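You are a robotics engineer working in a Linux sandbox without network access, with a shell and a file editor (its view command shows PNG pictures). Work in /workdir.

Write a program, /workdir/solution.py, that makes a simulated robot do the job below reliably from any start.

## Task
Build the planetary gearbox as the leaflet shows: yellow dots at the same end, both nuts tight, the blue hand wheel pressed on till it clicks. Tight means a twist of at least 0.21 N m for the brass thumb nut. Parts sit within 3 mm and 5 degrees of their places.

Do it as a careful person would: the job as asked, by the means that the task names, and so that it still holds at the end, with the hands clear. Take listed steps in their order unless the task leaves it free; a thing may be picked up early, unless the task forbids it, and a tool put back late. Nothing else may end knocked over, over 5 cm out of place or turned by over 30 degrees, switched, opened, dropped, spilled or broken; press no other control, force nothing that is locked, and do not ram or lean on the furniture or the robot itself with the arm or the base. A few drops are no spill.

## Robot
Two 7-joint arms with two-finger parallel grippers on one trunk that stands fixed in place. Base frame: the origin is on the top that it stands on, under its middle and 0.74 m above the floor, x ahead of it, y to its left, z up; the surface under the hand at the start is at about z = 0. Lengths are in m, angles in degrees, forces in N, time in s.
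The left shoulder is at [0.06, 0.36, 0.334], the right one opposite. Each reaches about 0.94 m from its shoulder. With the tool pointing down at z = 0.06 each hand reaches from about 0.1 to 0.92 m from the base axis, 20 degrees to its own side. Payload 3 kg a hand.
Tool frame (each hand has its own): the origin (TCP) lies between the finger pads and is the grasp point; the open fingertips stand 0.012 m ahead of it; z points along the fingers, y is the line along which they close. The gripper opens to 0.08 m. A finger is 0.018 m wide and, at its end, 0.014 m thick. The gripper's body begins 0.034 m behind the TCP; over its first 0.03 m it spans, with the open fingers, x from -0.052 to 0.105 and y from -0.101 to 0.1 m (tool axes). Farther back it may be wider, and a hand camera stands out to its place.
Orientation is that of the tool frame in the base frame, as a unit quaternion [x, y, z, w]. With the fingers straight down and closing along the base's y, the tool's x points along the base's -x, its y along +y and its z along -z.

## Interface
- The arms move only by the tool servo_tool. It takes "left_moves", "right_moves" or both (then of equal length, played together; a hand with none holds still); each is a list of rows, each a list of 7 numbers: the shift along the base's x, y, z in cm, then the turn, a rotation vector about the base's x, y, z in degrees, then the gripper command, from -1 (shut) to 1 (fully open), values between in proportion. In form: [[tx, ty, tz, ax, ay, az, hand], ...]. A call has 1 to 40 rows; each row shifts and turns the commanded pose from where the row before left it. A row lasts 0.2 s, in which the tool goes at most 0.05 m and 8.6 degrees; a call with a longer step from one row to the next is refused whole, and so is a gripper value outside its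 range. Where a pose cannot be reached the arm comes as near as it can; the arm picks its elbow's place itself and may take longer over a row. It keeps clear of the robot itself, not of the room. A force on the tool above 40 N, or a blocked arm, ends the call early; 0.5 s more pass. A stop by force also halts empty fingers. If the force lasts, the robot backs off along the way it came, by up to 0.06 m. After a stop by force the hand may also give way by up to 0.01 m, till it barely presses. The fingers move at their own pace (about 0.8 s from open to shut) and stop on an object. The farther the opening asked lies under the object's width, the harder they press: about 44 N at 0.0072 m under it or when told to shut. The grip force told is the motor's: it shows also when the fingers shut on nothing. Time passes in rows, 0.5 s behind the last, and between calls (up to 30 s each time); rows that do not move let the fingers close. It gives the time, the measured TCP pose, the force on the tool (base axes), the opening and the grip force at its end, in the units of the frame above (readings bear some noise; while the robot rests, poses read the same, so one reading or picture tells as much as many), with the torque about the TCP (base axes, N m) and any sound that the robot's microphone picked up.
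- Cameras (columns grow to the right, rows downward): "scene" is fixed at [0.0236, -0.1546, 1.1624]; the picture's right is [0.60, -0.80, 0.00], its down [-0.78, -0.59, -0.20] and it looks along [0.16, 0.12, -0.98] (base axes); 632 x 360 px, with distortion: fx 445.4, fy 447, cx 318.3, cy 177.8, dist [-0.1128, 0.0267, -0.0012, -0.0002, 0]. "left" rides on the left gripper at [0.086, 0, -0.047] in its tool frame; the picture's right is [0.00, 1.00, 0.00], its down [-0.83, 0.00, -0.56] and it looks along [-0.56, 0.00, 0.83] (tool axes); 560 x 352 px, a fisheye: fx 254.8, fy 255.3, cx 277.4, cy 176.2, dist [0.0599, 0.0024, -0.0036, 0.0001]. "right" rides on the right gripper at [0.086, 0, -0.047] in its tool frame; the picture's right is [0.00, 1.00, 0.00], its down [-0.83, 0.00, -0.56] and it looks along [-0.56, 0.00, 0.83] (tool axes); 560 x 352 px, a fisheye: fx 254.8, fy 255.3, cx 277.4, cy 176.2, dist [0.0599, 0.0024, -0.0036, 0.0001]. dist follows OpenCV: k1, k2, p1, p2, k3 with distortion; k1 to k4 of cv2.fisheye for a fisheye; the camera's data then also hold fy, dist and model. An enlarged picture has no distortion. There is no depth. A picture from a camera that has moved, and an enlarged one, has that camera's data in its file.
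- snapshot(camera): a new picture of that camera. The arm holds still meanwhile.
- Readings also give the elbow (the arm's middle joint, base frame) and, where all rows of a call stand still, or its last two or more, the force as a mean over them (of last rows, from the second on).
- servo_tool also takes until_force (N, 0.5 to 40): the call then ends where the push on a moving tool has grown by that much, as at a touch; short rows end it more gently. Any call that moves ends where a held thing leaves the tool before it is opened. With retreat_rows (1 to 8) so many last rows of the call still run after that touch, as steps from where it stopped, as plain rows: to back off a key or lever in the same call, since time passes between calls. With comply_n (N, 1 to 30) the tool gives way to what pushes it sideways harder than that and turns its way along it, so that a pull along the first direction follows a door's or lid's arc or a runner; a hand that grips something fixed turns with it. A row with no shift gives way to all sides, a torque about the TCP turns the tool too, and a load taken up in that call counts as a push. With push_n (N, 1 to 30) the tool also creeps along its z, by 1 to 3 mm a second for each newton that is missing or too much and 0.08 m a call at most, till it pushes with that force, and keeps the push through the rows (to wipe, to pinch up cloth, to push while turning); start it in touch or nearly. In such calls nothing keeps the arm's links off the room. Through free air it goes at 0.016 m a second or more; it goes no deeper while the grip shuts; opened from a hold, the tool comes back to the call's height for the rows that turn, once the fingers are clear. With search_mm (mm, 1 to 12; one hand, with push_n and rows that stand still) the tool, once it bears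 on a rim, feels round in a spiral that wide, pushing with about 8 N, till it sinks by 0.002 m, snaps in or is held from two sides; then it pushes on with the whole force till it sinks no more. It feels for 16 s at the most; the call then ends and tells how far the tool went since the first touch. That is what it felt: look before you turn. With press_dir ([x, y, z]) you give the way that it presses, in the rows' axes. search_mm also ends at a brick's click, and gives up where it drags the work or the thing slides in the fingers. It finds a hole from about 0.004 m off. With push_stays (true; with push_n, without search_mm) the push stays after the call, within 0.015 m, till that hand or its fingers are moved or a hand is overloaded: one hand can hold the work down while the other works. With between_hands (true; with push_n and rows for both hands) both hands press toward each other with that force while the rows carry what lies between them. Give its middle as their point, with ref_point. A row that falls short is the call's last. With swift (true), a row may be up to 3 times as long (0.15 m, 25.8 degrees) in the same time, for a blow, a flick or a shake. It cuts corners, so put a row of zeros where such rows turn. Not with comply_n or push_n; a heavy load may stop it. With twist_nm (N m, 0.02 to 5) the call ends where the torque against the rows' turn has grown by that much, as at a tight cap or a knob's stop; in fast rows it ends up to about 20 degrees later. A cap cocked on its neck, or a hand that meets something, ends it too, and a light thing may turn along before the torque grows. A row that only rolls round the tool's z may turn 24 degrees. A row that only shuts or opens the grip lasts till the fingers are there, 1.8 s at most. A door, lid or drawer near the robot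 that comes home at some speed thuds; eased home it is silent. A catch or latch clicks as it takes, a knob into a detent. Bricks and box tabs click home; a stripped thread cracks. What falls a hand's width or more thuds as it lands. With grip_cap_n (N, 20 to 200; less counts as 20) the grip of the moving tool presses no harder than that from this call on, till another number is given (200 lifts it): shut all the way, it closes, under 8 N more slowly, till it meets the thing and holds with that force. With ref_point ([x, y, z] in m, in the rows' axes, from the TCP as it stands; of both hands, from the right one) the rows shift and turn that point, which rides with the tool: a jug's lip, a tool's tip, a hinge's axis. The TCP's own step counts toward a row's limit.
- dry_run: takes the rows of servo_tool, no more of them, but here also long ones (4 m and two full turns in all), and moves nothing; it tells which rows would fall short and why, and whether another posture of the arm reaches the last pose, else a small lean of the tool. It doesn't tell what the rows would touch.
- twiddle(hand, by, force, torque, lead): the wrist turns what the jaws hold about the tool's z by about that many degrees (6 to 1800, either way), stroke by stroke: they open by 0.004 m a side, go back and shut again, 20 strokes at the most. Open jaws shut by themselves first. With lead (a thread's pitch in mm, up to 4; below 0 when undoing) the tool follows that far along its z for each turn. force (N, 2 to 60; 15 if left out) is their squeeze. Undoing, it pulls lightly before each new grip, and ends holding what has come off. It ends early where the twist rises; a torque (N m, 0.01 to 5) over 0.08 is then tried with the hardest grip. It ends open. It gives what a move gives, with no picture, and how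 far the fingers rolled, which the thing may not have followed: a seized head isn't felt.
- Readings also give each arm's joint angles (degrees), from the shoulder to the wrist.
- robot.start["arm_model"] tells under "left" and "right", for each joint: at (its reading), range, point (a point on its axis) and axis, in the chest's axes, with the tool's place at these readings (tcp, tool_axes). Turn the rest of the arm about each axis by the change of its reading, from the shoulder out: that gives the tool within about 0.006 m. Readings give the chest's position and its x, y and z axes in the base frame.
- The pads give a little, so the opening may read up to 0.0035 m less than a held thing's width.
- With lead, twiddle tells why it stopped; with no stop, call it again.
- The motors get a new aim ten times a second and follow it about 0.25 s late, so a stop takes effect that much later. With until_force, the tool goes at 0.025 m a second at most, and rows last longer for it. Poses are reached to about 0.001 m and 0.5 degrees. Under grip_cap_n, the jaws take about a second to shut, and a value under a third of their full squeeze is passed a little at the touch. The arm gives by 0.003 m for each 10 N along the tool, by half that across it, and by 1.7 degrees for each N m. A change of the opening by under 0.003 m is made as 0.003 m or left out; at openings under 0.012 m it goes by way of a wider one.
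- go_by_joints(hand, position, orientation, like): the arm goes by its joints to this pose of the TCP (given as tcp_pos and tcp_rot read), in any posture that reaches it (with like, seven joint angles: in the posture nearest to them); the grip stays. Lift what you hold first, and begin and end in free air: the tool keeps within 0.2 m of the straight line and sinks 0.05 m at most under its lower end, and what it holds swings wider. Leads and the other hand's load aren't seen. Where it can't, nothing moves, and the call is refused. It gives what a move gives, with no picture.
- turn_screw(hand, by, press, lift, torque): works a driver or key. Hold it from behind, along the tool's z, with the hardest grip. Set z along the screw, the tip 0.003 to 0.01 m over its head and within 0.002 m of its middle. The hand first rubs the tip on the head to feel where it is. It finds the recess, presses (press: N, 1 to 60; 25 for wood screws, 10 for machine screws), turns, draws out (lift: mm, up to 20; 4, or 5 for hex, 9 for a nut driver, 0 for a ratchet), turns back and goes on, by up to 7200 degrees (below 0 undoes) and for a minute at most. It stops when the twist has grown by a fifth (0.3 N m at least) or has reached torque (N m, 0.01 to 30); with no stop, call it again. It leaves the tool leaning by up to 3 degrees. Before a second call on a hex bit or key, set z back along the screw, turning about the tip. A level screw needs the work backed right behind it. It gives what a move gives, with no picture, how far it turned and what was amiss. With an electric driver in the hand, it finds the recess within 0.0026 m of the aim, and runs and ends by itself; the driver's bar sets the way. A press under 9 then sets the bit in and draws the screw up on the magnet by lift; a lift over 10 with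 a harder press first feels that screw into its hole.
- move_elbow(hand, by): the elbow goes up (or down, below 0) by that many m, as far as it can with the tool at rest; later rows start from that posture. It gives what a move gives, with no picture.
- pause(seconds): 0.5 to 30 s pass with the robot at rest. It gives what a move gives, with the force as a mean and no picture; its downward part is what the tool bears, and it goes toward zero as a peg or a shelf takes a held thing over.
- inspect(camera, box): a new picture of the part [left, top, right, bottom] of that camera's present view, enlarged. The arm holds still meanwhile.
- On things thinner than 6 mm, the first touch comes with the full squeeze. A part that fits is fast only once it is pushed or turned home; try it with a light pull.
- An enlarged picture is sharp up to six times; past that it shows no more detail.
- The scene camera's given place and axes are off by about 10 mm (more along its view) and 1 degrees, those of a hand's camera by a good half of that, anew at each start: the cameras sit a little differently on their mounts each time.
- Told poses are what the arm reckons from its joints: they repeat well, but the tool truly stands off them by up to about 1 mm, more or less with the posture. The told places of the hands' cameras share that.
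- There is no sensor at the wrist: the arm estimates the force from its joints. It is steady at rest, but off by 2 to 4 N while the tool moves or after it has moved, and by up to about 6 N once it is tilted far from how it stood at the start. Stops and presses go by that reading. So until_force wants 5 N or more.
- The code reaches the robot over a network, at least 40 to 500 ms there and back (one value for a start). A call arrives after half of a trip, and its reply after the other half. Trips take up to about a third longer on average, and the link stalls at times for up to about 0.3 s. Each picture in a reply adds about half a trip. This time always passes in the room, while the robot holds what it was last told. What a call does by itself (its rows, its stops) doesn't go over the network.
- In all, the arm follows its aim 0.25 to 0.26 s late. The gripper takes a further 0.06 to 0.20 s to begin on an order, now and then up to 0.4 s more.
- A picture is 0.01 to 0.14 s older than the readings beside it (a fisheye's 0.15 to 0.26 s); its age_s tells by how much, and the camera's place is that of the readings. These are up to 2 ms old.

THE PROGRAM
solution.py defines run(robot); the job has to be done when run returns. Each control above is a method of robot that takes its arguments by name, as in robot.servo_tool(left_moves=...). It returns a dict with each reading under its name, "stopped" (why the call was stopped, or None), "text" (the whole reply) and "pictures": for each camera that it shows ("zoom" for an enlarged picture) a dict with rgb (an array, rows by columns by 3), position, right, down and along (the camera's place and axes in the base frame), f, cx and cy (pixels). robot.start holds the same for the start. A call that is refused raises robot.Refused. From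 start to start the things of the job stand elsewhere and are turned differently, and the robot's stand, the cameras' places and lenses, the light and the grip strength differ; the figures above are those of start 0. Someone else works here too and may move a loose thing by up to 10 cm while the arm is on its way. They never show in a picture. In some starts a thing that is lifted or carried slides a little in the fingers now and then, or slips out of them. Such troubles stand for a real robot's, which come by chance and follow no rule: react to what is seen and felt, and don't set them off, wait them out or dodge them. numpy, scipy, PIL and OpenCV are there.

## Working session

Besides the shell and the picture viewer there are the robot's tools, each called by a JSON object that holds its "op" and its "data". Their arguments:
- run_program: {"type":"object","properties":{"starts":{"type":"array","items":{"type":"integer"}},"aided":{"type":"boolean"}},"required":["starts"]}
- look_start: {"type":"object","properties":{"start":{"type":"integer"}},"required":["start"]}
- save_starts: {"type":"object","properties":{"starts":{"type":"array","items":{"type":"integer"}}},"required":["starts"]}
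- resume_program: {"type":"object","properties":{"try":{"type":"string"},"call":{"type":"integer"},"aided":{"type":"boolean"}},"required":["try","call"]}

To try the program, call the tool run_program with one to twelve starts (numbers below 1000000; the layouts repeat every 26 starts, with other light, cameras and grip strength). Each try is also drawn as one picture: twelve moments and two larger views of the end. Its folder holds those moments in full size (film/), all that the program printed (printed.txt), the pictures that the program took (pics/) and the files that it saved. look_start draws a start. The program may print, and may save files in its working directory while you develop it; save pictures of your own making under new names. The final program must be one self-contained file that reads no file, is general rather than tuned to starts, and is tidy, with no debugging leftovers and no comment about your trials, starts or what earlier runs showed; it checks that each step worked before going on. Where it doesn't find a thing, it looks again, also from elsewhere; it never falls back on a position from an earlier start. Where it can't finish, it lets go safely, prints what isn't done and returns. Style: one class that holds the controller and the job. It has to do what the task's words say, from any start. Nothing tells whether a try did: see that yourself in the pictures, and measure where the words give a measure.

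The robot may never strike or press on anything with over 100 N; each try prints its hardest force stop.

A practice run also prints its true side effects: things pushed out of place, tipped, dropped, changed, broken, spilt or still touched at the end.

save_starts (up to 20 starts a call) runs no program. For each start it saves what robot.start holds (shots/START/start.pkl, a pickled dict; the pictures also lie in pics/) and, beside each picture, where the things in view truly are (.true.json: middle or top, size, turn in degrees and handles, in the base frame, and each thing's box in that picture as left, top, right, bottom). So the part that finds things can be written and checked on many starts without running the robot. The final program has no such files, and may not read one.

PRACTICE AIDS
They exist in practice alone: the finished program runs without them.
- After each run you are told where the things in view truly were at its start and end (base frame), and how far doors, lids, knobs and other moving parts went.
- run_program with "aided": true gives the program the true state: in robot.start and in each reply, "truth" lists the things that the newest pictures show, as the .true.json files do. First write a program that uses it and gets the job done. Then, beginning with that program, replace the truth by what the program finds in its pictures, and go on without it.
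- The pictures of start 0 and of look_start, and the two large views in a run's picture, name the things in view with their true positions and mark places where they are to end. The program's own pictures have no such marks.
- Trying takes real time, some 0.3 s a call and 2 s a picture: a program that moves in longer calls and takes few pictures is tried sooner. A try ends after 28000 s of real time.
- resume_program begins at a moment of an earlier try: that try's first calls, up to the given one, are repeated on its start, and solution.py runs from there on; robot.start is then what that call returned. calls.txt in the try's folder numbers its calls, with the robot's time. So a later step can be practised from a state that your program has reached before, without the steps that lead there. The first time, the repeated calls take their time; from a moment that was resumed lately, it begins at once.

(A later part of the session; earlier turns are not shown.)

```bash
            nearest, fits = steps.argmin(1), steps.min(1) < 40
            if not fits.any():
                return None
            first, trail, cost = first[fits], joints[nearest][fits], (cost + strain[nearest] / len(poses))[fits]
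        return cost.min(), first[cost.argmin()]

    def way_is_free(self, hand, a, b):
        count = int(np.abs(b - a).max() / 2.5) + 3
        gap = self.travel_gap(hand, np.linspace(a, b, count))
        tips = self.link_poses(hand, np.linspace(a, b, count))[:, 7, :3, 3]
        straight = length(np.cross(tips - tips[0], unit(tips[-1] - tips[0]))).max() < 0.17
        wanted = np.minimum(0.02, np.minimum(gap[0] + 0.15 * length(tips - tips[0]),
                                             gap[-1] + 0.15 * length(tips - tips[-1])) - 0.004)
        return (gap > wanted).all() and straight and tips[:, 2].min() > tips[[0, -1], 2].min() - 0.04

    def route(self, hand, goal, direct=True):
        """Postures that lead to the goal through free air, or None."""
        start = self.joints(hand)
        if direct and self.way_is_free(hand, start, goal):
            return [goal]
        from_start, to_goal = [[start]], [[goal]]
        for attempt in range(160):
            spread = min(attempt / 60, 1.0)
            ends = [side[self.random.integers(len(side))][-1] for side in (from_start, to_goal)]
            share = 0.5 + spread * self.random.uniform(-0.5, 0.5)
            via = ends[0] + share * (ends[1] - ends[0]) + spread * self.random.normal(0, 20, 7) * (attempt % 2)
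            if not attempt % 2:
                tips = self.link_poses(hand, [*ends, via])[:, 7]
                place = tips[0, :3, 3] + share * (tips[1, :3, 3] - tips[0, :3, 3]) + spread * self.random.normal(0, 0.08, 3)
                place[2] = tips[:2, 2, 3].min() + 0.02 + 0.3 * spread * self.random.random()
                options = self.solutions(hand, frame(place, tips[2, :3, :3]))
                if not len(options):
                    continue
                via = options[length(options - via).argmin()]
            if self.limit_room(hand, via) < 3 or via[3] < 32 or self.travel_gap(hand, via)[0] < 0.02:
                continue
            links = []
            for side in (from_start, to_goal):
                nearest = sorted(side, key=lambda way: length(way[-1] - via) + 60 * len(way))[:2]
                way = next((way for way in nearest if self.way_is_free(hand, way[-1], via)), None)
                if way:
                    links.append(way + [via])
                    side.append(links[-1])
            if len(links) == 2:
                return links[0][1:] + links[1][-2::-1]
        return None

    # ------------------------------------------------------------ moving

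    def take_reply(self, hand, reply):
        """Keeps a move's readings, and tells why it was stopped, if it was."""
        self.now = reply
        if reply['stopped']:
            self.arms[hand].aim = self.tool(hand)
        return reply['stopped']

    def travel(self, hand, goal):
        """Takes the arm through free air to a posture."""
        for attempt in range(3):
            if np.abs(goal - self.joints(hand)).max() < 0.5:
                return True
            route = self.route(hand, goal, direct=attempt == 0)
            if route is None:
                return False
            try:
                for joints in route:
                    pose = self.link_poses(hand, joints)[0, 7]
                    reply = self.robot.go_by_joints(
                        hand=hand, position=pose[:3, 3].tolist(), like=joints.tolist(),
                        orientation=Rotation.from_matrix(pose[:3, :3]).as_quat().tolist())
                    self.arms[hand].aim = pose
                    if self.take_reply(hand, reply):
                        return False
                return True
            except self.robot.Refused:
                continue
        return False

    def rows(self, hand, pose, speed=0.15):
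        """Rows that take the commanded pose straight to another."""
        arm = self.arms[hand]
        shift = pose[:3, 3] - arm.aim[:3, 3]
        twist = Rotation.from_matrix(pose[:3, :3] @ arm.aim[:3, :3].T).as_rotvec(degrees=True)
        count = int(np.clip(np.ceil(max(length(shift) / (0.2 * speed), length(twist) / 8)), 1, 36))
        return [[*(100 * shift / count).tolist(), *(twist / count).tolist(), arm.opening / 0.04 - 1]] * count

    def still(self, hand, count):
        return [[0] * 6 + [self.arms[hand].opening / 0.04 - 1]] * count

    def servo(self, hand, rows, **options):
        """Plays rows, and tells why they were stopped, if they were."""
        arm = self.arms[hand]
        for row in rows:
            arm.aim = frame(arm.aim[:3, 3] + np.array(row[:3]) / 100,
                            Rotation.from_rotvec(row[3:6], degrees=True).as_matrix() @ arm.aim[:3, :3])
        return self.take_reply(hand, self.robot.servo_tool(**{hand + '_moves': rows}, **options))

    def move(self, hand, pose, speed=0.15, rest=0, **options):
        return self.servo(hand, self.rows(hand, pose, speed) + self.still(hand, rest), **options)

    def park(self, hand):
        return np.abs(self.joints(hand) - PARKED).max() < 8 or self.travel(hand, PARKED)

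E
cat > src/c_vision.py <<'E'
    # ------------------------------------------------------------ pictures

    @staticmethod
    def camera_axes(picture):
        return np.c_[picture['right'], picture['down'], picture['along']]

    def pixels(self, hand, tool, points):
        """Where points lie in the whole (fisheye) picture of a hand's camera."""
        lens = self.arms[hand].lens
        seen = carry(inverse(tool @ self.arms[hand].mount), points)
        off = np.arctan2(length(seen[..., :2]), seen[..., 2])
        off = off * np.polyval([*lens['dist'][3::-1], 1], np.minimum(off, 1.4) ** 2)
        return off[..., None] * unit(seen[..., :2]) * [lens['f'], lens['fy']] + [lens['cx'], lens['cy']]

    def look(self, hand, centre, radius):
        """An enlarged picture of a ball of space."""
        arm, tool = self.arms[hand], self.tool(hand)
        size = np.array(arm.lens['rgb'].shape[1::-1])
        middle = self.pixels(hand, tool, np.array([centre]))[0]
        half = np.clip(arm.lens['f'] * np.arctan2(radius, length((tool @ arm.mount)[:3, 3] - centre)), 40, 150)
        middle = np.clip(middle, [half + 30, half], size - [half + 30, half])
        reply = self.robot.inspect(camera=hand, box=[int(v) for v in (*(middle - half), *(middle + half))])
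        picture = reply['pictures']['zoom']
        tool = frame(picture['position'], self.camera_axes(picture)) @ inverse(arm.told_mount)
        return SimpleNamespace(hand=hand, tool=tool, rgb=picture['rgb'].astype(np.float32), f=picture['f'],
                               centre=np.array([picture['cx'], picture['cy']]), opening=self.now[hand + '_width'])

    def camera(self, view):
        return view.tool @ self.arms[view.hand].mount

    def project(self, view, points):
        seen = carry(inverse(self.camera(view)), points)
        return view.f * seen[..., :2] / np.maximum(seen[..., 2:], 0.01) + view.centre

    def on_level(self, view, pixel, z):
        """The point at height z that a pixel shows."""
        camera = self.camera(view)
        ray = camera[:3, :3] @ [*((pixel - view.centre) / view.f), 1]
        return camera[:3, 3] + ray * (z - camera[2, 3]) / min(ray[2], -0.05)

    def scale(self, view, point):
        """Pixels to the metre at a point."""
        return view.f / max(carry(inverse(self.camera(view)), point[None])[0, 2], 0.02)

    @staticmethod
    def sample(image, pixels, outside=0.0):
        pixels = pixels.astype(np.float32)
        return cv2.remap(image, pixels[..., 0], pixels[..., 1], cv2.INTER_LINEAR, borderValue=[outside] * 4)

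    @staticmethod
    def slopes(image, blur):
        """Edge directions as doubled angles, of length one at a clear edge and zero on plain ground."""
        smooth = cv2.GaussianBlur(image, (0, 0), blur)
        u, v = cv2.Sobel(smooth, -1, 1, 0), cv2.Sobel(smooth, -1, 0, 1)
        uu, vv, uv = (u * u).sum(2), (v * v).sum(2), (u * v).sum(2)
        floor = 8 * np.nanmedian((uu + vv)[::3, ::3]) + 20
        return np.nan_to_num(np.dstack([uu - vv, 2 * uv]) / (uu + vv + floor)[..., None])

    def from_above(self, view, z, corner, cell, cells):
        """The picture laid onto the level z, with x along its rows; NaN where it shows nothing."""
        grid = lattice(corner[0] + cell * np.arange(cells[0]), corner[1] + cell * np.arange(cells[1]), [z])
        middle = self.on_level(view, np.array(view.rgb.shape[1::-1]) / 2, z)
        smooth = cv2.GaussianBlur(view.rgb, (0, 0), max(0.4 * cell * self.scale(view, middle), 0.3))
        return self.sample(smooth, self.project(view, grid).reshape(*cells, 2), np.nan)

    # ------------------------------------------------------------ fitting shapes

    def visible_edges(self, view, kind, pose, blockers=()):
        """The edge samples of a part that this view can show."""
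        edges, eye = PARTS[kind].edges, self.camera(view)[:3, 3]
        points = carry(pose, edges[:, :3])
        rays = eye - points
        facing = (np.cross(edges[:, 3:6], [0, 0, 1]) @ pose[:3, :3].T * rays).sum(1)
        pixels = self.project(view, points)
        keep = ((edges[:, 6] * facing >= 0) & (pixels > 4).all(1)
                & (pixels < np.array(view.rgb.shape[1::-1]) - 5).all(1))
        tips = carry(view.tool, np.array([[0, s * (view.opening / 2 + y), z] for s in (-1, 1)
                                          for y, z in ((0.009, 0.003), (0.016, -0.015))]))
        fingers = np.c_[tips[:, :2], np.full(4, 0.0105), tips[:, 2] - 0.01, tips[:, 2] + 0.01]
        own = self.columns_of(kind, pose) + [0, 0, -0.0008, 0.0005, -0.0005]
        for x, y, radius, foot, top in np.concatenate([own[own[:, 4] > own[:, 3] + 0.012], fingers, *blockers]):
            enter, leave = [np.clip((z - points[:, 2]) / rays[:, 2], 0, 1) for z in (foot, top)]
            away = [x, y] - points[:, :2]
            nearest = np.clip((away * rays[:, :2]).sum(1) / (length(rays[:, :2]) ** 2 + 1e-12), enter, leave)
            keep &= (leave <= enter) | (length(away - nearest[:, None] * rays[:, :2]) > radius)
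        return edges[keep]

    def outline(self, view, edges, pose):
        """Pixels and normals of edge samples."""
        pixels = self.project(view, carry(pose, edges[:, :3]))
        along = unit(self.project(view, carry(pose, edges[:, :3] + 1e-4 * edges[:, 3:6])) - pixels)
        return pixels, along[:, ::-1] * [1, -1]

    def search(self, view, kind, guesses, reach, grain, blockers=()):
        """Slides each guess over the picture by up to reach, and gives the pose whose edges fit best."""
        middle = carry(guesses[0], PARTS[kind].edges[:, :3]).mean(0)
        scale = self.scale(view, middle)
        step = max(grain * scale, 1.0)
        slopes = self.slopes(view.rgb, step)
        shifts = lattice(*[step * np.arange(-int(reach * scale / step), int(reach * scale / step) + 1)] * 2)
        best, found = -1.0, guesses[0]
        for guess in guesses:
            edges = self.visible_edges(view, kind, guess, blockers)
            if len(edges) < 12:
                continue
            pixels, normals = self.outline(view, edges, guess)
            doubled = np.c_[normals[:, 0] ** 2 - normals[:, 1] ** 2, 2 * normals.prod(1)]
            scores = (self.sample(slopes, shifts[:, None] + pixels) * doubled).sum((1, 2)) / (len(edges) + 20)
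            if scores.max() > best:
                middle = carry(guess, edges[:, :3]).mean(0)
                target = self.on_level(view, self.project(view, middle[None])[0] + shifts[scores.argmax()], middle[2])
                best, found = scores.max(), shifted(guess, target - middle)
        return found

    def edge_offsets(self, view, pixels, normals, width):
        """How far along each normal the nearest clear edge lies, and how clear it is."""
        steps = np.arange(-width - 1.5, width + 1.6, 0.5)
        points = pixels[:, None] + steps[:, None] * normals[:, None]
        along = normals[:, None, ::-1] * [1, -1]
        profile = np.mean([self.sample(view.rgb, points + k * along) for k in (-3, -1.5, 0, 1.5, 3)], 0)
        slope, steps = length(profile[:, 3:] - profile[:, :-3]), (steps[3:] + steps[:-3]) / 2
        peaks = (slope[:, 1:-1] >= slope[:, :-2]) & (slope[:, 1:-1] > slope[:, 2:])
        best = (peaks * slope[:, 1:-1] * np.exp(-(steps[1:-1] / width) ** 2)).argmax(1)
        rows = np.arange(len(pixels))
        before, peak, after = (slope[rows, best + k] for k in range(3))
        offsets = steps[best + 1] + np.clip(0.25 * (before - after) / np.minimum(before - 2 * peak + after, -1e-6), -0.5, 0.5)
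        noise = np.median(length(view.rgb[::4, 2::4][:, :-1] - view.rgb[::4, ::4][:, :-1])) * 0.45 + 0.5
        return offsets, np.clip(peak / noise / 3 - 0.5, 0, 1) * peaks[rows, best]

    def refine(self, view, kind, pose, spread, prior=None, blockers=(), width=1.5 * MM):
        """Fits a pose to the picture's edges.

        spread tells how far (m and degrees, on the part's axes) it may lie from the prior.
        Gives the pose, the share of the edges that were found and the weight matrix of the fit.
        """
        prior = pose if prior is None else prior
        stiffness = np.diag(1 / np.r_[spread[:3], np.radians(spread[3:])] ** 2)
        fit = SimpleNamespace(kind=kind, pose=pose, support=0.0, weight=np.zeros((6, 6)))
        scale = self.scale(view, carry(pose, PARTS[kind].edges[:, :3]).mean(0))
        fine = max(1.5, 0.3 * MM * scale)
        for reach in np.geomspace(max(width * scale, fine), fine, 5):
            edges = self.visible_edges(view, kind, fit.pose, blockers)
            if len(edges) < 12:
                return fit
            pixels, normals = self.outline(view, edges, fit.pose)
            offsets, clear = self.edge_offsets(view, pixels, normals, reach)
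            slopes = np.stack([((self.project(view, carry(nudged(fit.pose, step), edges[:, :3])) - pixels)
                                * normals).sum(1) / 1e-5 for step in 1e-5 * np.eye(6)], 1)
            step, strayed = np.zeros(6), difference(prior, fit.pose)
            for _ in range(4):
                misses = (offsets - slopes @ step) / (reach / 2)
                weights = clear / (1 + misses ** 2) ** 2 / reach ** 2
                fit.weight = slopes.T @ (weights[:, None] * slopes)
                step = np.linalg.solve(fit.weight + stiffness, slopes.T @ (weights * offsets) - stiffness @ strayed)
            fit.pose = nudged(fit.pose, step)
            fit.support = np.mean(clear * (np.abs(misses) < 1.2))
        return fit

E
cat > src/build.sh <<'E'
#!/bin/bash
cd /workdir; cat src/[a-z]_*.py > dev/gb.py
E
chmod +x src/build.sh; src/build.sh
cat > solution.py <<'E'
import sys,time,pickle; sys.path.insert(0,'/workdir/dev')
from gb import *
class T(GearboxBuilder):
    def viewpoint(self, hand, point, distance):
        yaw, lean = lattice(np.arange(-180, 180, 20), (34, 20, 6, -8)).T
        poses = pointing_down([0, 0, 0], yaw, lean)
        poses = shifted(poses, point - carry(poses @ self.arms[hand].mount, np.array([[0, 0, distance]]))[:, 0])
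        room = np.minimum(*self.hand_gap(hand, poses, 0.08, self.columns()))
        options = []
        for i in np.argsort((34 - lean) / 30 + np.abs(yaw) / 200):
            if room[i] > 0.03:
                found = self.posture(hand, [poses[i]])
                if found: options.append((found[0] + (34 - lean[i]) / 60, i, found[1]))
            if len(options) > 15: break
        options.sort(key=lambda o:o[0])
        for c,i,q in options[:4]:
            t=time.time(); ok=self.travel(hand,q); print(hand,point,yaw[i],lean[i],q.round(),ok,round(time.time()-t,1))
            if ok: return True
def run(robot):
    b=T(robot); views=[]
    print(b.park('right'),b.park('left'))
    for hand,ys in(('left',(0.33,0.04)),('right',(-0.25,-0.54))):
        for k,y in enumerate(ys):
            for x in (0.17,0.46)[::1-2*k]:
                P=np.array([x,y,0])
                if b.viewpoint(hand,P,.38):
                    b.servo(hand,b.still(hand,1)); v=b.look(hand,P,.23); v.rgb=v.rgb.astype(np.uint8); views.append(v)
        b.park(hand)
    pickle.dump((robot.start,views),open('survey.pkl','wb'))
E
```

```text
(no output)
```

{"op": "run_program", "data": {"starts": [0,10,18], "aided": true}}

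```text
start 0: the program ran to its end; ended at 35 s after 26 calls; force stops 0; side effects: none; picture: runs/011_start0/film.png
truly, at the start (base frame, m): gearbox base middle [0.322, -0.176, 0.049], turned -95.0 degrees; sun gear middle [0.148, -0.177, 0.01], turned -163.0 degrees; planet gear middle [0.146, -0.106, 0.01], turned 93.0 degrees; planet gear middle [0.082, 0.112, 0.01], turned 41.0 degrees; planet gear middle [0.113, 0.231, 0.01], turned -78.0 degrees; planet gear middle [0.236, 0.016, 0.01], turned 73.0 degrees; planet gear middle [0.205, 0.101, 0.01], turned -20.0 degrees; planet gear middle [0.285, 0.104, 0.01], turned -113.0 degrees; lower ring gear middle [0.429, 0.053, 0.032], turned -1.0 degrees; upper ring gear middle [0.434, -0.533, 0.027], turned 29.0 degrees; pin bridge middle [0.443, -0.113, 0.013], turned -86.0 degrees; bearing bridge middle [0.447, -0.318, 0.004], turned 105.0 degrees; spacer sleeve middle [0.182, -0.552, 0.013], turned -77.0 degrees; spacer sleeve middle [0.361, -0.369, 0.013], turned 50.0 degrees; spacer sleeve middle [0.203, -0.507, 0.013], turned -124.0 degrees; spacer sleeve middle [0.147, -0.253, 0.013], turned -114.0 degrees
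truly, at the end (base frame, m): gearbox base middle [0.322, -0.176, 0.049], turned -95.0 degrees; sun gear middle [0.148, -0.177, 0.01], turned -163.0 degrees; planet gear middle [0.146, -0.106, 0.01], turned 93.0 degrees; planet gear middle [0.082, 0.112, 0.01], turned 41.0 degrees; planet gear middle [0.113, 0.231, 0.01], turned -78.0 degrees; planet gear middle [0.236, 0.016, 0.01], turned 73.0 degrees; planet gear middle [0.205, 0.101, 0.01], turned -20.0 degrees; planet gear middle [0.285, 0.104, 0.01], turned -113.0 degrees; lower ring gear middle [0.429, 0.053, 0.032], turned -1.0 degrees; upper ring gear middle [0.434, -0.533, 0.027], turned 29.0 degrees; pin bridge middle [0.443, -0.113, 0.013], turned -86.0 degrees; bearing bridge middle [0.447, -0.318, 0.004], turned 105.0 degrees; spacer sleeve middle [0.361, -0.369, 0.013], turned 50.0 degrees; spacer sleeve middle [0.203, -0.507, 0.013], turned -124.0 degrees; spacer sleeve middle [0.147, -0.253, 0.013], turned -114.0 degrees; ball bearing middle [0.245, -0.358, 0.006], turned -93.0 degrees
True True
left [0.17 0.33 0.  ] -20.0 34.0 [ 16. -48.   2. 164.  -0.  98.  -3.] True 1.3
left [0.46 0.33 0.  ] -60.0 34.0 [ 24.  -3.  -5. 127. -22.  83. -33.] True 0.9
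left [0.46 0.04 0.  ] -40.0 34.0 [ 39.  26.   0.  86.  -1. 102.  -1.] True 0.9
left [0.17 0.04 0.  ] -40.0 34.0 [ 57.  -7.   5. 131.  12.  88.  17.] True 1.1
right [ 0.17 -0.25  0.  ] 40.0 34.0 [ 15. -43.  26. 158.  12.  96. -13.] True 1.4
right [ 0.46 -0.25  0.  ] 40.0 34.0 [ 20.   7.   2. 114. -10.  92. -15.] True 1.0
right [ 0.46 -0.54  0.  ] -80.0 -8.0 [-22. -26.  22. 158.   3.  45.  77.] True 1.5

start 10: the program ran to its end; ended at 40 s after 26 calls; force stops 0; side effects: none; picture: runs/011_start10/film.png
truly, at the start (base frame, m): gearbox base middle [0.304, -0.011, 0.049], turned 108.0 degrees; sun gear middle [0.257, 0.148, 0.01], turned 30.0 degrees; planet gear middle [0.17, 0.231, 0.01], turned 105.0 degrees; planet gear middle [0.25, 0.209, 0.01], turned -93.0 degrees; planet gear middle [0.239, 0.349, 0.01], turned -175.0 degrees; planet gear middle [0.375, 0.282, 0.01], turned 176.0 degrees; planet gear middle [0.321, 0.231, 0.01], turned -178.0 degrees; planet gear middle [0.177, 0.325, 0.01], turned -7.0 degrees; lower ring gear middle [0.473, 0.337, 0.032], turned -179.0 degrees; upper ring gear middle [0.424, -0.33, 0.027], turned 60.0 degrees; pin bridge middle [0.443, 0.094, 0.013], turned -97.0 degrees; bearing bridge middle [0.445, -0.109, 0.004], turned -83.0 degrees; spacer sleeve middle [0.172, 0.122, 0.013], turned -145.0 degrees; spacer sleeve middle [0.24, -0.366, 0.013], turned -86.0 degrees; spacer sleeve middle [0.093, -0.167, 0.013], turned -143.0 degrees; spacer sleeve middle [0.373, -0.147, 0.013], turned 112.0 degrees
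truly, at the end (base frame, m): gearbox base middle [0.304, -0.011, 0.049], turned 108.0 degrees; sun gear middle [0.257, 0.148, 0.01], turned 30.0 degrees; planet gear middle [0.17, 0.231, 0.01], turned 105.0 degrees; planet gear middle [0.25, 0.209, 0.01], turned -93.0 degrees; planet gear middle [0.239, 0.349, 0.01], turned -175.0 degrees; planet gear middle [0.375, 0.282, 0.01], turned 176.0 degrees; planet gear middle [0.321, 0.231, 0.01], turned -178.0 degrees; planet gear middle [0.177, 0.325, 0.01], turned -7.0 degrees; lower ring gear middle [0.473, 0.337, 0.032], turned -179.0 degrees; upper ring gear middle [0.424, -0.33, 0.027], turned 60.0 degrees; pin bridge middle [0.443, 0.094, 0.013], turned -97.0 degrees; bearing bridge middle [0.445, -0.109, 0.004], turned -83.0 degrees; spacer sleeve middle [0.172, 0.122, 0.013], turned -145.0 degrees; spacer sleeve middle [0.24, -0.366, 0.013], turned -86.0 degrees; spacer sleeve middle [0.093, -0.167, 0.013], turned -143.0 degrees; spacer sleeve middle [0.373, -0.147, 0.013], turned 112.0 degrees
True True
left [0.17 0.33 0.  ] -20.0 34.0 [ 16. -48.   2. 164.  -1.  98.  -3.] True 1.3
left [0.46 0.33 0.  ] -60.0 34.0 [ 26.  -3.  -8. 127. -22.  83. -33.] True 1.1
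left [0.46 0.04 0.  ] -40.0 34.0 [ 39.  26.   0.  87.  -1. 102.  -1.] True 1.4
left [0.17 0.04 0.  ] -40.0 34.0 [ 57.  -7.   4. 131.  12.  88.  17.] True 1.0
right [ 0.17 -0.25  0.  ] 40.0 34.0 [ 15. -43.  26. 158.  12.  96. -13.] True 1.4
right [ 0.46 -0.25  0.  ] 40.0 34.0 [ 21.   6.   2. 115. -10.  92. -15.] True 1.3
right [ 0.46 -0.54  0.  ] -80.0 -8.0 [-22. -26.  23. 158.   3.  45.  77.] True 2.0

start 18: the program ran to its end; ended at 48 s after 27 calls; force stops 0; side effects: none; picture: runs/011_start18/film.png
truly, at the start (base frame, m): gearbox base middle [0.244, -0.345, 0.049], turned 80.0 degrees; sun gear middle [0.1, -0.222, 0.01], turned -97.0 degrees; planet gear middle [0.227, -0.182, 0.01], turned -171.0 degrees; planet gear middle [0.175, -0.094, 0.01], turned -131.0 degrees; planet gear middle [0.177, 0.043, 0.01], turned -65.0 degrees; planet gear middle [0.317, -0.067, 0.01], turned -180.0 degrees; planet gear middle [0.234, -0.031, 0.01], turned -112.0 degrees; planet gear middle [0.253, 0.129, 0.01], turned -119.0 degrees; lower ring gear middle [0.422, -0.002, 0.032], turned 123.0 degrees; upper ring gear middle [0.478, -0.709, 0.027], turned -56.0 degrees; pin bridge middle [0.42, -0.24, 0.013], turned -7.0 degrees; bearing bridge middle [0.438, -0.381, 0.004], turned -76.0 degrees; spacer sleeve middle [0.293, -0.132, 0.013], turned -163.0 degrees; spacer sleeve middle [0.402, -0.596, 0.013], turned -120.0 degrees; spacer sleeve middle [0.352, -0.405, 0.013], turned -170.0 degrees; spacer sleeve middle [0.446, -0.535, 0.013], turned -55.0 degrees
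truly, at the end (base frame, m): gearbox base middle [0.244, -0.345, 0.049], turned 80.0 degrees; sun gear middle [0.1, -0.222, 0.01], turned -97.0 degrees; planet gear middle [0.227, -0.182, 0.01], turned -171.0 degrees; planet gear middle [0.175, -0.094, 0.01], turned -131.0 degrees; planet gear middle [0.177, 0.043, 0.01], turned -65.0 degrees; planet gear middle [0.317, -0.067, 0.01], turned -180.0 degrees; planet gear middle [0.234, -0.031, 0.01], turned -112.0 degrees; planet gear middle [0.253, 0.129, 0.01], turned -119.0 degrees; lower ring gear middle [0.422, -0.002, 0.032], turned 123.0 degrees; upper ring gear middle [0.478, -0.709, 0.027], turned -56.0 degrees; pin bridge middle [0.42, -0.24, 0.013], turned -7.0 degrees; bearing bridge middle [0.438, -0.381, 0.004], turned -76.0 degrees; spacer sleeve middle [0.293, -0.132, 0.013], turned -163.0 degrees; spacer sleeve middle [0.402, -0.596, 0.013], turned -120.0 degrees; spacer sleeve middle [0.352, -0.405, 0.013], turned -170.0 degrees; spacer sleeve middle [0.446, -0.535, 0.013], turned -55.0 degrees
True True
left [0.17 0.33 0.  ] -20.0 34.0 [ 16. -49.   2. 164.  -0.  99.  -3.] True 1.5
left [0.46 0.33 0.  ] 20.0 34.0 [ -7.   4.   5. 118.   9.  91.  15.] True 1.2
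left [0.46 0.04 0.  ] -40.0 34.0 [ 39.  26.  -0.  87.  -1. 102.  -1.] True 2.2
left [0.17 0.04 0.  ] -40.0 34.0 [ 56.  -7.   5. 131.  12.  88.  17.] True 1.1
right [ 0.17 -0.25  0.  ] 40.0 34.0 [ 15. -43.  26. 158.  11.  96. -13.] True 1.7
right [ 0.46 -0.25  0.  ] 40.0 34.0 [ 19.   6.   4. 115. -10.  92. -15.] True 2.1
right [ 0.46 -0.54  0.  ] -80.0 -8.0 [-18. -26.  19. 158.   0.  45.  79.] True 2.7
```

```bash
cd /workdir; ls; wc -l src/*; ls runs dev
```

```text
dev
pics
runs
shots
solution.py
src
start0
  243 src/a_head.py
  317 src/b_motion.py
    2 src/build.sh
  158 src/c_vision.py
  720 total
dev:
__pycache__
ba0.py
ba1.py
ba2.py
camL0.npy
camR0.npy
gb.py
geo.py
geo2.py
kin.py
lib.py
m.png
m2.png
m3.png
meas.py
montage.py
top.py

runs:
002_start1
004_start0
005_start0
006_start0
007_start0
008_start0
009_start0
010_start0
011_start0
011_start10
011_start18
```

```bash
cd /workdir; cat src/a_head.py; cat src/build.sh
```

```text
"""Builds the planetary gearbox of the leaflet with two arms and their hand cameras.

Parts are found by fitting their edges to enlarged pictures. Before each part goes
on, the same camera measures both the part in the fingers and the base under it.
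Lengths are in m and angles in degrees, but the shapes of the parts are in mm.
"""
from types import SimpleNamespace

import cv2
import numpy as np
from scipy import ndimage
from scipy.optimize import least_squares
from scipy.spatial.distance import cdist
from scipy.spatial.transform import Rotation

MM = 0.001
HANDS = ('left', 'right')


# ---------------------------------------------------------------- geometry

def turn(axis, degrees):
    """Rotation matrices about a base axis."""
    a = np.radians(np.asarray(degrees, float))
    i, j = {'x': (1, 2), 'y': (2, 0), 'z': (0, 1)}[axis]
    m = np.tile(np.eye(3), a.shape + (1, 1))
    m[..., i, i] = m[..., j, j] = np.cos(a)
    m[..., j, i] = np.sin(a)
    m[..., i, j] = -np.sin(a)
    return m


def frame(position=(0, 0, 0), rotation=np.eye(3)):
    """Poses as 4 x 4 matrices."""
    shape = np.broadcast_shapes(np.shape(position)[:-1], np.shape(rotation)[:-2])
    pose = np.tile(np.eye(4), shape + (1, 1))
    pose[..., :3, :3], pose[..., :3, 3] = rotation, position
    return pose


def upright(position, yaw=0.0):
    return frame(position, turn('z', yaw))


def pointing_down(position, yaw=0.0, lean=0.0):
    """Tool poses; at yaw 0 the camera looks along +x, and lean turns it downward."""
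    return frame(position, turn('z', yaw) @ turn('y', 180.0 + np.asarray(lean)))


def shifted(pose, by):
    return frame(pose[..., :3, 3] + by, pose[..., :3, :3])


def raised(pose, by):
    return shifted(pose, [0, 0, by])


def nudged(pose, step):
    """A pose shifted along its own axes and turned about them (radians)."""
    return pose @ frame(step[:3], Rotation.from_rotvec(step[3:]).as_matrix())


def difference(a, b):
    """The step for nudged() that leads from pose a to pose b."""
    d = inverse(a) @ b
    return np.r_[d[:3, 3], Rotation.from_matrix(d[:3, :3]).as_rotvec()]


def inverse(pose):
    return np.linalg.inv(pose)


def transposed(m):
    return np.swapaxes(m, -1, -2)


def carry(pose, points):
    return points @ transposed(pose[..., :3, :3]) + pose[..., None, :3, 3]


def yaw_of(pose):
    return np.degrees(np.arctan2(-pose[..., 0, 1], pose[..., 1, 1]))


def length(v):
    return np.linalg.norm(v, axis=-1)


def unit(v):
    return v / (length(v)[..., None] + 1e-12)


def heading(degrees):
    a = np.radians(degrees)
    return np.stack([np.cos(a), np.sin(a), 0 * a], -1)


def apart(a, b):
    """Level distance between two poses."""
    return length(a[..., :2, 3] - b[..., :2, 3])


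def lattice(*axes):
    return np.stack(np.meshgrid(*axes, indexing='ij'), -1).reshape(-1, len(axes)).astype(float)


# ---------------------------------------------------------------- the parts

ALWAYS, NEAR, FAR = 0, 1, -1  # on which side of a part an edge shows


def circle(radius, z, at=(0, 0), side=ALWAYS, span=(0, 360), count=40):
    """Edge samples: point, tangent and side."""
    a = span[0] + (np.arange(count) + 0.5) / count * (span[1] - span[0])
    return np.c_[(heading(a) * radius + [*at, z]) * MM, heading(a + 90), np.full(count, side)]


def line(a, b, z, side=ALWAYS, count=12):
    a, b = np.array([*a, z]) * MM, np.array([*b, z]) * MM
    points = a + (np.arange(count)[:, None] + 0.5) / count * (b - a)
    return np.c_[points, np.tile([*unit(b - a), side], (count, 1))]


def shape(edges, columns, **more):
    """A part: its edges, and the upright columns (x, y, radius, foot, top) that fill it."""
    columns = np.array(columns, float) * MM
    return SimpleNamespace(edges=np.concatenate(edges), columns=columns, height=columns[:, 4].max(),
                           radius=(length(columns[:, :2]) + columns[:, 2]).max(), **more)


POSTS = ((70, 0), (-62, 0))
PINS = [tuple(27 * heading(a)[:2]) for a in (0, 120, 240)]
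PLATE = ((90, -55), (90, 55), (-90, 55), (-90, -55))
BRIDGE_EDGES = [circle(4.5, 8, (53, 0), count=20),
                circle(11.4, 7.8, POSTS[0], FAR, (-110, 110), 16), circle(11.4, 7.8, POSTS[1], FAR, (70, 290), 16),
                circle(11.4, 0.3, POSTS[0], NEAR, (-110, 110), 16), circle(11.4, 0.3, POSTS[1], NEAR, (70, 290), 16),
                *[line(a, b, z, side) for z, side in ((7.8, FAR), (0.3, NEAR)) for a, b in (
                    ((34, -9.9), (62, -9.9)), ((62, 9.9), (34, 9.9)),
                    ((-54, -9.9), (-34, -9.9)), ((-34, 9.9), (-54, 9.9)))],
                *[circle(4.2, 7, post, count=12) for post in POSTS]]
BRIDGE_COLUMNS = [(x, 0, 11.4, 0, 8) for x in (-62, -51, -40, -29, 29, 39, 49, 60, 70)]
RING_EDGES = [circle(48.3, 9.7, count=80), circle(48.3, 0.5, side=NEAR, count=80), circle(44.2, 10, count=80)]
RING_COLUMNS = [(0, 0, 48.5, 0, 0), (0, 0, 12.5, 19, 24.3)]

# mark: height, then circles (x, y, radius) by which a part is spotted on the table.
# tint: radius of the sampled ring, then log(red / green) and log(blue / green) against the table.
# grip: width between the pads, and height of the TCP over the part's foot.
PARTS = {
    'base': shape(
        [circle(6.1, 12, (74.5, -36), count=32), circle(4, 43.2, count=20),
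         *[circle(4, 30.2, pin, count=20) for pin in PINS],
         *[line(PLATE[i - 1], PLATE[i], z, side, 30) for i in range(4) for z, side in ((11.2, FAR), (0.8, NEAR))]],
        [(0, 0, 4, 0, 44.5), *[(*pin, 4, 0, 31.5) for pin in PINS], *[(*post, 4, 0, 99) for post in POSTS],
         *[(x, y, 12, 0, 10) for x, y in lattice(np.linspace(-79, 79, 9), np.linspace(-44, 44, 5))]],
        mark=(12, (74.5, -36), (6.1,)), tint=(3, 0.2, -1.6), count=1),
    'sun gear': shape(
        [circle(7.1, 19), circle(4.5, 18.8), circle(7.4, 10, side=NEAR), circle(9.5, 9.8)],
        [(0, 0, 7.4, 0, 19), (0, 0, 13.5, 0, 8)],
        mark=(19, (0, 0), (7.3, 4.4)), tint=(5.8, 0.15, -1.5), count=1, grip=(14.8, 23.5)),
    'planet gear': shape(
        [circle(8.7, 19), circle(4.6, 18.9), circle(9, 10, side=NEAR), circle(12.3, 10)],
        [(0, 0, 9, 0, 19), (0, 0, 16.5, 0, 8)],
        mark=(19, (0, 0), (8.8, 4.4)), tint=(6.6, 0.8, -0.9), count=6, grip=(18, 23.5)),
    'lower ring gear': shape(
        [*RING_EDGES, circle(9.5, 43.3), circle(2.8, 63.8, count=12)],
        [*RING_COLUMNS, (0, 0, 13.5, 34, 41), (0, 0, 4, 43, 64)],
        mark=(10, (0, 0), (48.3, 44.2)), tint=(46.2, 0, 0), count=1, grip=(8, 57.5)),
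    'spacer sleeve': shape(
        [circle(8.8, 25), circle(5.5, 25.4), circle(4.3, 24.2), circle(8.8, 0.4, side=NEAR)],
        [(0, 0, 8.8, 0, 25.4)],
        mark=(25, (0, 0), (8.8, 4.8)), tint=(7.1, 0, 0), count=4, grip=(17.6, 22)),
    'pin bridge': shape(
        [*BRIDGE_EDGES, circle(14, 8), *[circle(4, 25.2, pin, count=12) for pin in PINS],
         *[circle(32, z, side=side, span=(a, a + 130), count=24)
           for a in (25, 205) for z, side in ((7.8, FAR), (0.3, NEAR))]],
        [*BRIDGE_COLUMNS, (0, 0, 32, 0, 8), *[(*pin, 4, 0, 26) for pin in PINS]],
        mark=(8, (53, 0), (4.5,)), tint=(2, 0.2, -1.6), count=1, grip=(64, 14)),
    'upper ring gear': shape(
        [*RING_EDGES, circle(6.2, 53.3), circle(12.5, 24.3)],
        [*RING_COLUMNS, (0, 0, 7.5, 24, 53.3)],
        mark=(10, (0, 0), (48.3, 44.2)), tint=(46.2, -0.8, -0.7), count=1, grip=(15, 47)),
    'bearing bridge': shape(
        [*BRIDGE_EDGES, circle(17.6, 7.5), circle(10.4, 2.7),
         *[circle(23.7, z, side=side, span=(a, a + 120), count=24)
           for a in (30, 210) for z, side in ((7.8, FAR), (0.3, NEAR))]],
        [*BRIDGE_COLUMNS, (0, 0, 23.7, 0, 2.5)],
        mark=(8, (53, 0), (4.5,)), tint=(2, 0.2, -1.6), count=1, grip=(47.4, 14)),
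    'ball bearing': shape(
        [circle(17.3, 10.8), circle(14.5, 11), circle(10.5, 11), circle(7.7, 10.8), circle(17.5, 0.4, side=NEAR)],
        [(0, 0, 17.5, 0, 11)],
        mark=(11, (0, 0), (17.3, 14.5, 10.5, 7.7)), tint=(16, 0, 0), count=1, grip=(35, 18)),
    'thumb nut': shape(
        [circle(12.9, 15), circle(4.3, 15), circle(13.7, 5.3, side=NEAR)],
        [(0, 0, 14, 5, 15)],
        mark=(15, (0, 0), (13.4, 4.3)), tint=(9, 0.3, -1.5), count=2, grip=(28, 17)),
    'hand wheel': shape(
        [circle(19.2, 19, side=FAR, count=60), circle(19.3, 18, side=NEAR), circle(19.5, 0.5, side=NEAR, count=60)],
        [(0, 0, 20, 0, 19.5)],
        mark=(19, (0, 0), (19.4,)), tint=(12, -0.9, 0.4), count=1, grip=(39.5, 17)),
}


# ---------------------------------------------------------------- the robot

JOINT_AXES = 'zyzyzyz'
CAMERA_TURN = np.array([[0, -0.8273, -0.5617], [1, 0, 0], [0, -0.5617, 0.8273]])
PARKED = np.array([0, -40, 0, 100, 0, 80, -30.0])

# Balls that cover an arm: link (7 is the tool), centre in that link's frame, radius.
ARM_BALLS = np.array([
    *[(0, 0, y, 0, 0.06) for y in (-0.075, 0, 0.075)], (1, 0, 0, 0.11, 0.062), (1, 0, 0, 0.17, 0.06),
    (1, 0, 0, 0.23, 0.06), (2, 0.03, 0, -0.03, 0.06), *[(3, 0, y, 0, 0.056) for y in (-0.06, 0, 0.06)],
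    (3, -0.06, 0, 0.06, 0.06), (3, -0.0825, 0, 0.12, 0.06), (4, 0, 0, -0.19, 0.06),
    *[(4, 0, y, z, r) for s in (-1, 1)
      for y, z, r in ((0.05 * s, -0.15, 0.04), (0.075 * s, -0.08, 0.035), (0.08 * s, 0, 0.05))],
    (5, 0, 0, 0, 0.055), (5, -0.088, 0, -0.01, 0.046), (5, -0.088, 0, 0.04, 0.046),
    (7, 0, 0, -0.125, 0.046), (7, 0, 0, -0.09, 0.036),
    *[(7, 0, y, z, 0.032) for y in (-0.072, -0.04, 0.04, 0.072) for z in (-0.085, -0.125)]])
ARM_LINKS = ARM_BALLS[:, 0].astype(int)

# Points on the gripper's body, its side box and its camera, and on one finger with the jaws shut.
BODY_POINTS = MM * np.concatenate([
    lattice(np.linspace(-16, 16, 5), np.linspace(-98, 98, 25), [-35]),
    lattice([-21, 21], np.linspace(-101, 101, 26), [-44, -60]),
    lattice([-10, 0, 10], [-102, 102], [-44, -60]),
    lattice([-52, -44, -36, -28], [-16, -8, 0, 8, 16], [-46]), lattice([-52], [-16, 0, 16], [-62, -82]),
    [(x, y, z) for y in (-13, -4, 4, 13)
     for x, z in ((69, -62), (76, -57), (84, -52), (91, -47), (98, -57), (105, -68), (84, -82))],
    [(x, 0, -95 + x / 2.4) for x in range(30, 70, 7)]])
FINGER_POINTS = MM * np.concatenate([
    lattice(np.linspace(-9, 9, 5), np.linspace(0, 14, 4), [12]), lattice([-9, 0, 9], [0, 7, 14], [-5]),
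    lattice([-10, 0, 10], [20], [-16]), lattice([-10, 0, 10], [12, 26], [-27])])

# Balls that cover the mast, and the foot of an arm (from the ground under its shoulder).
MAST_BALLS = np.array([(0, 0, 0.01, 0.055), (0, 0, 0.04, 0.053), (-0.05, 0, 0.95, 0.13),
                       *[(x, y, 0.105, 0.018) for x in np.linspace(-0.07, 0.058, 7) for y in (-0.015, 0.015)],
                       *[(-0.02 * z, 0, z, 0.026) for z in np.arange(0.13, 0.85, 0.03)]])
FOOT_BALLS = np.array([(0, 0, 0, 0.075), (0, 0, 0.04, 0.068), *[(0, 0, z, 0.059) for z in (0.08, 0.12, 0.16, 0.2, 0.24, 0.28)],
                       *[(x, y, 0.02, 0.055) for x in (-0.05, -0.1) for y in (-0.04, 0.04)], (-0.06, 0, 0.08, 0.06)])

# The map of the table top: corner, cell size and number of cells along x and y.
MAP_CORNER, MAP_CELL, MAP_SHAPE = np.array([-0.06, -1.0]), 0.0025, (340, 680)

#!/bin/bash
cd /workdir; cat src/[a-z]_*.py > dev/gb.py
```

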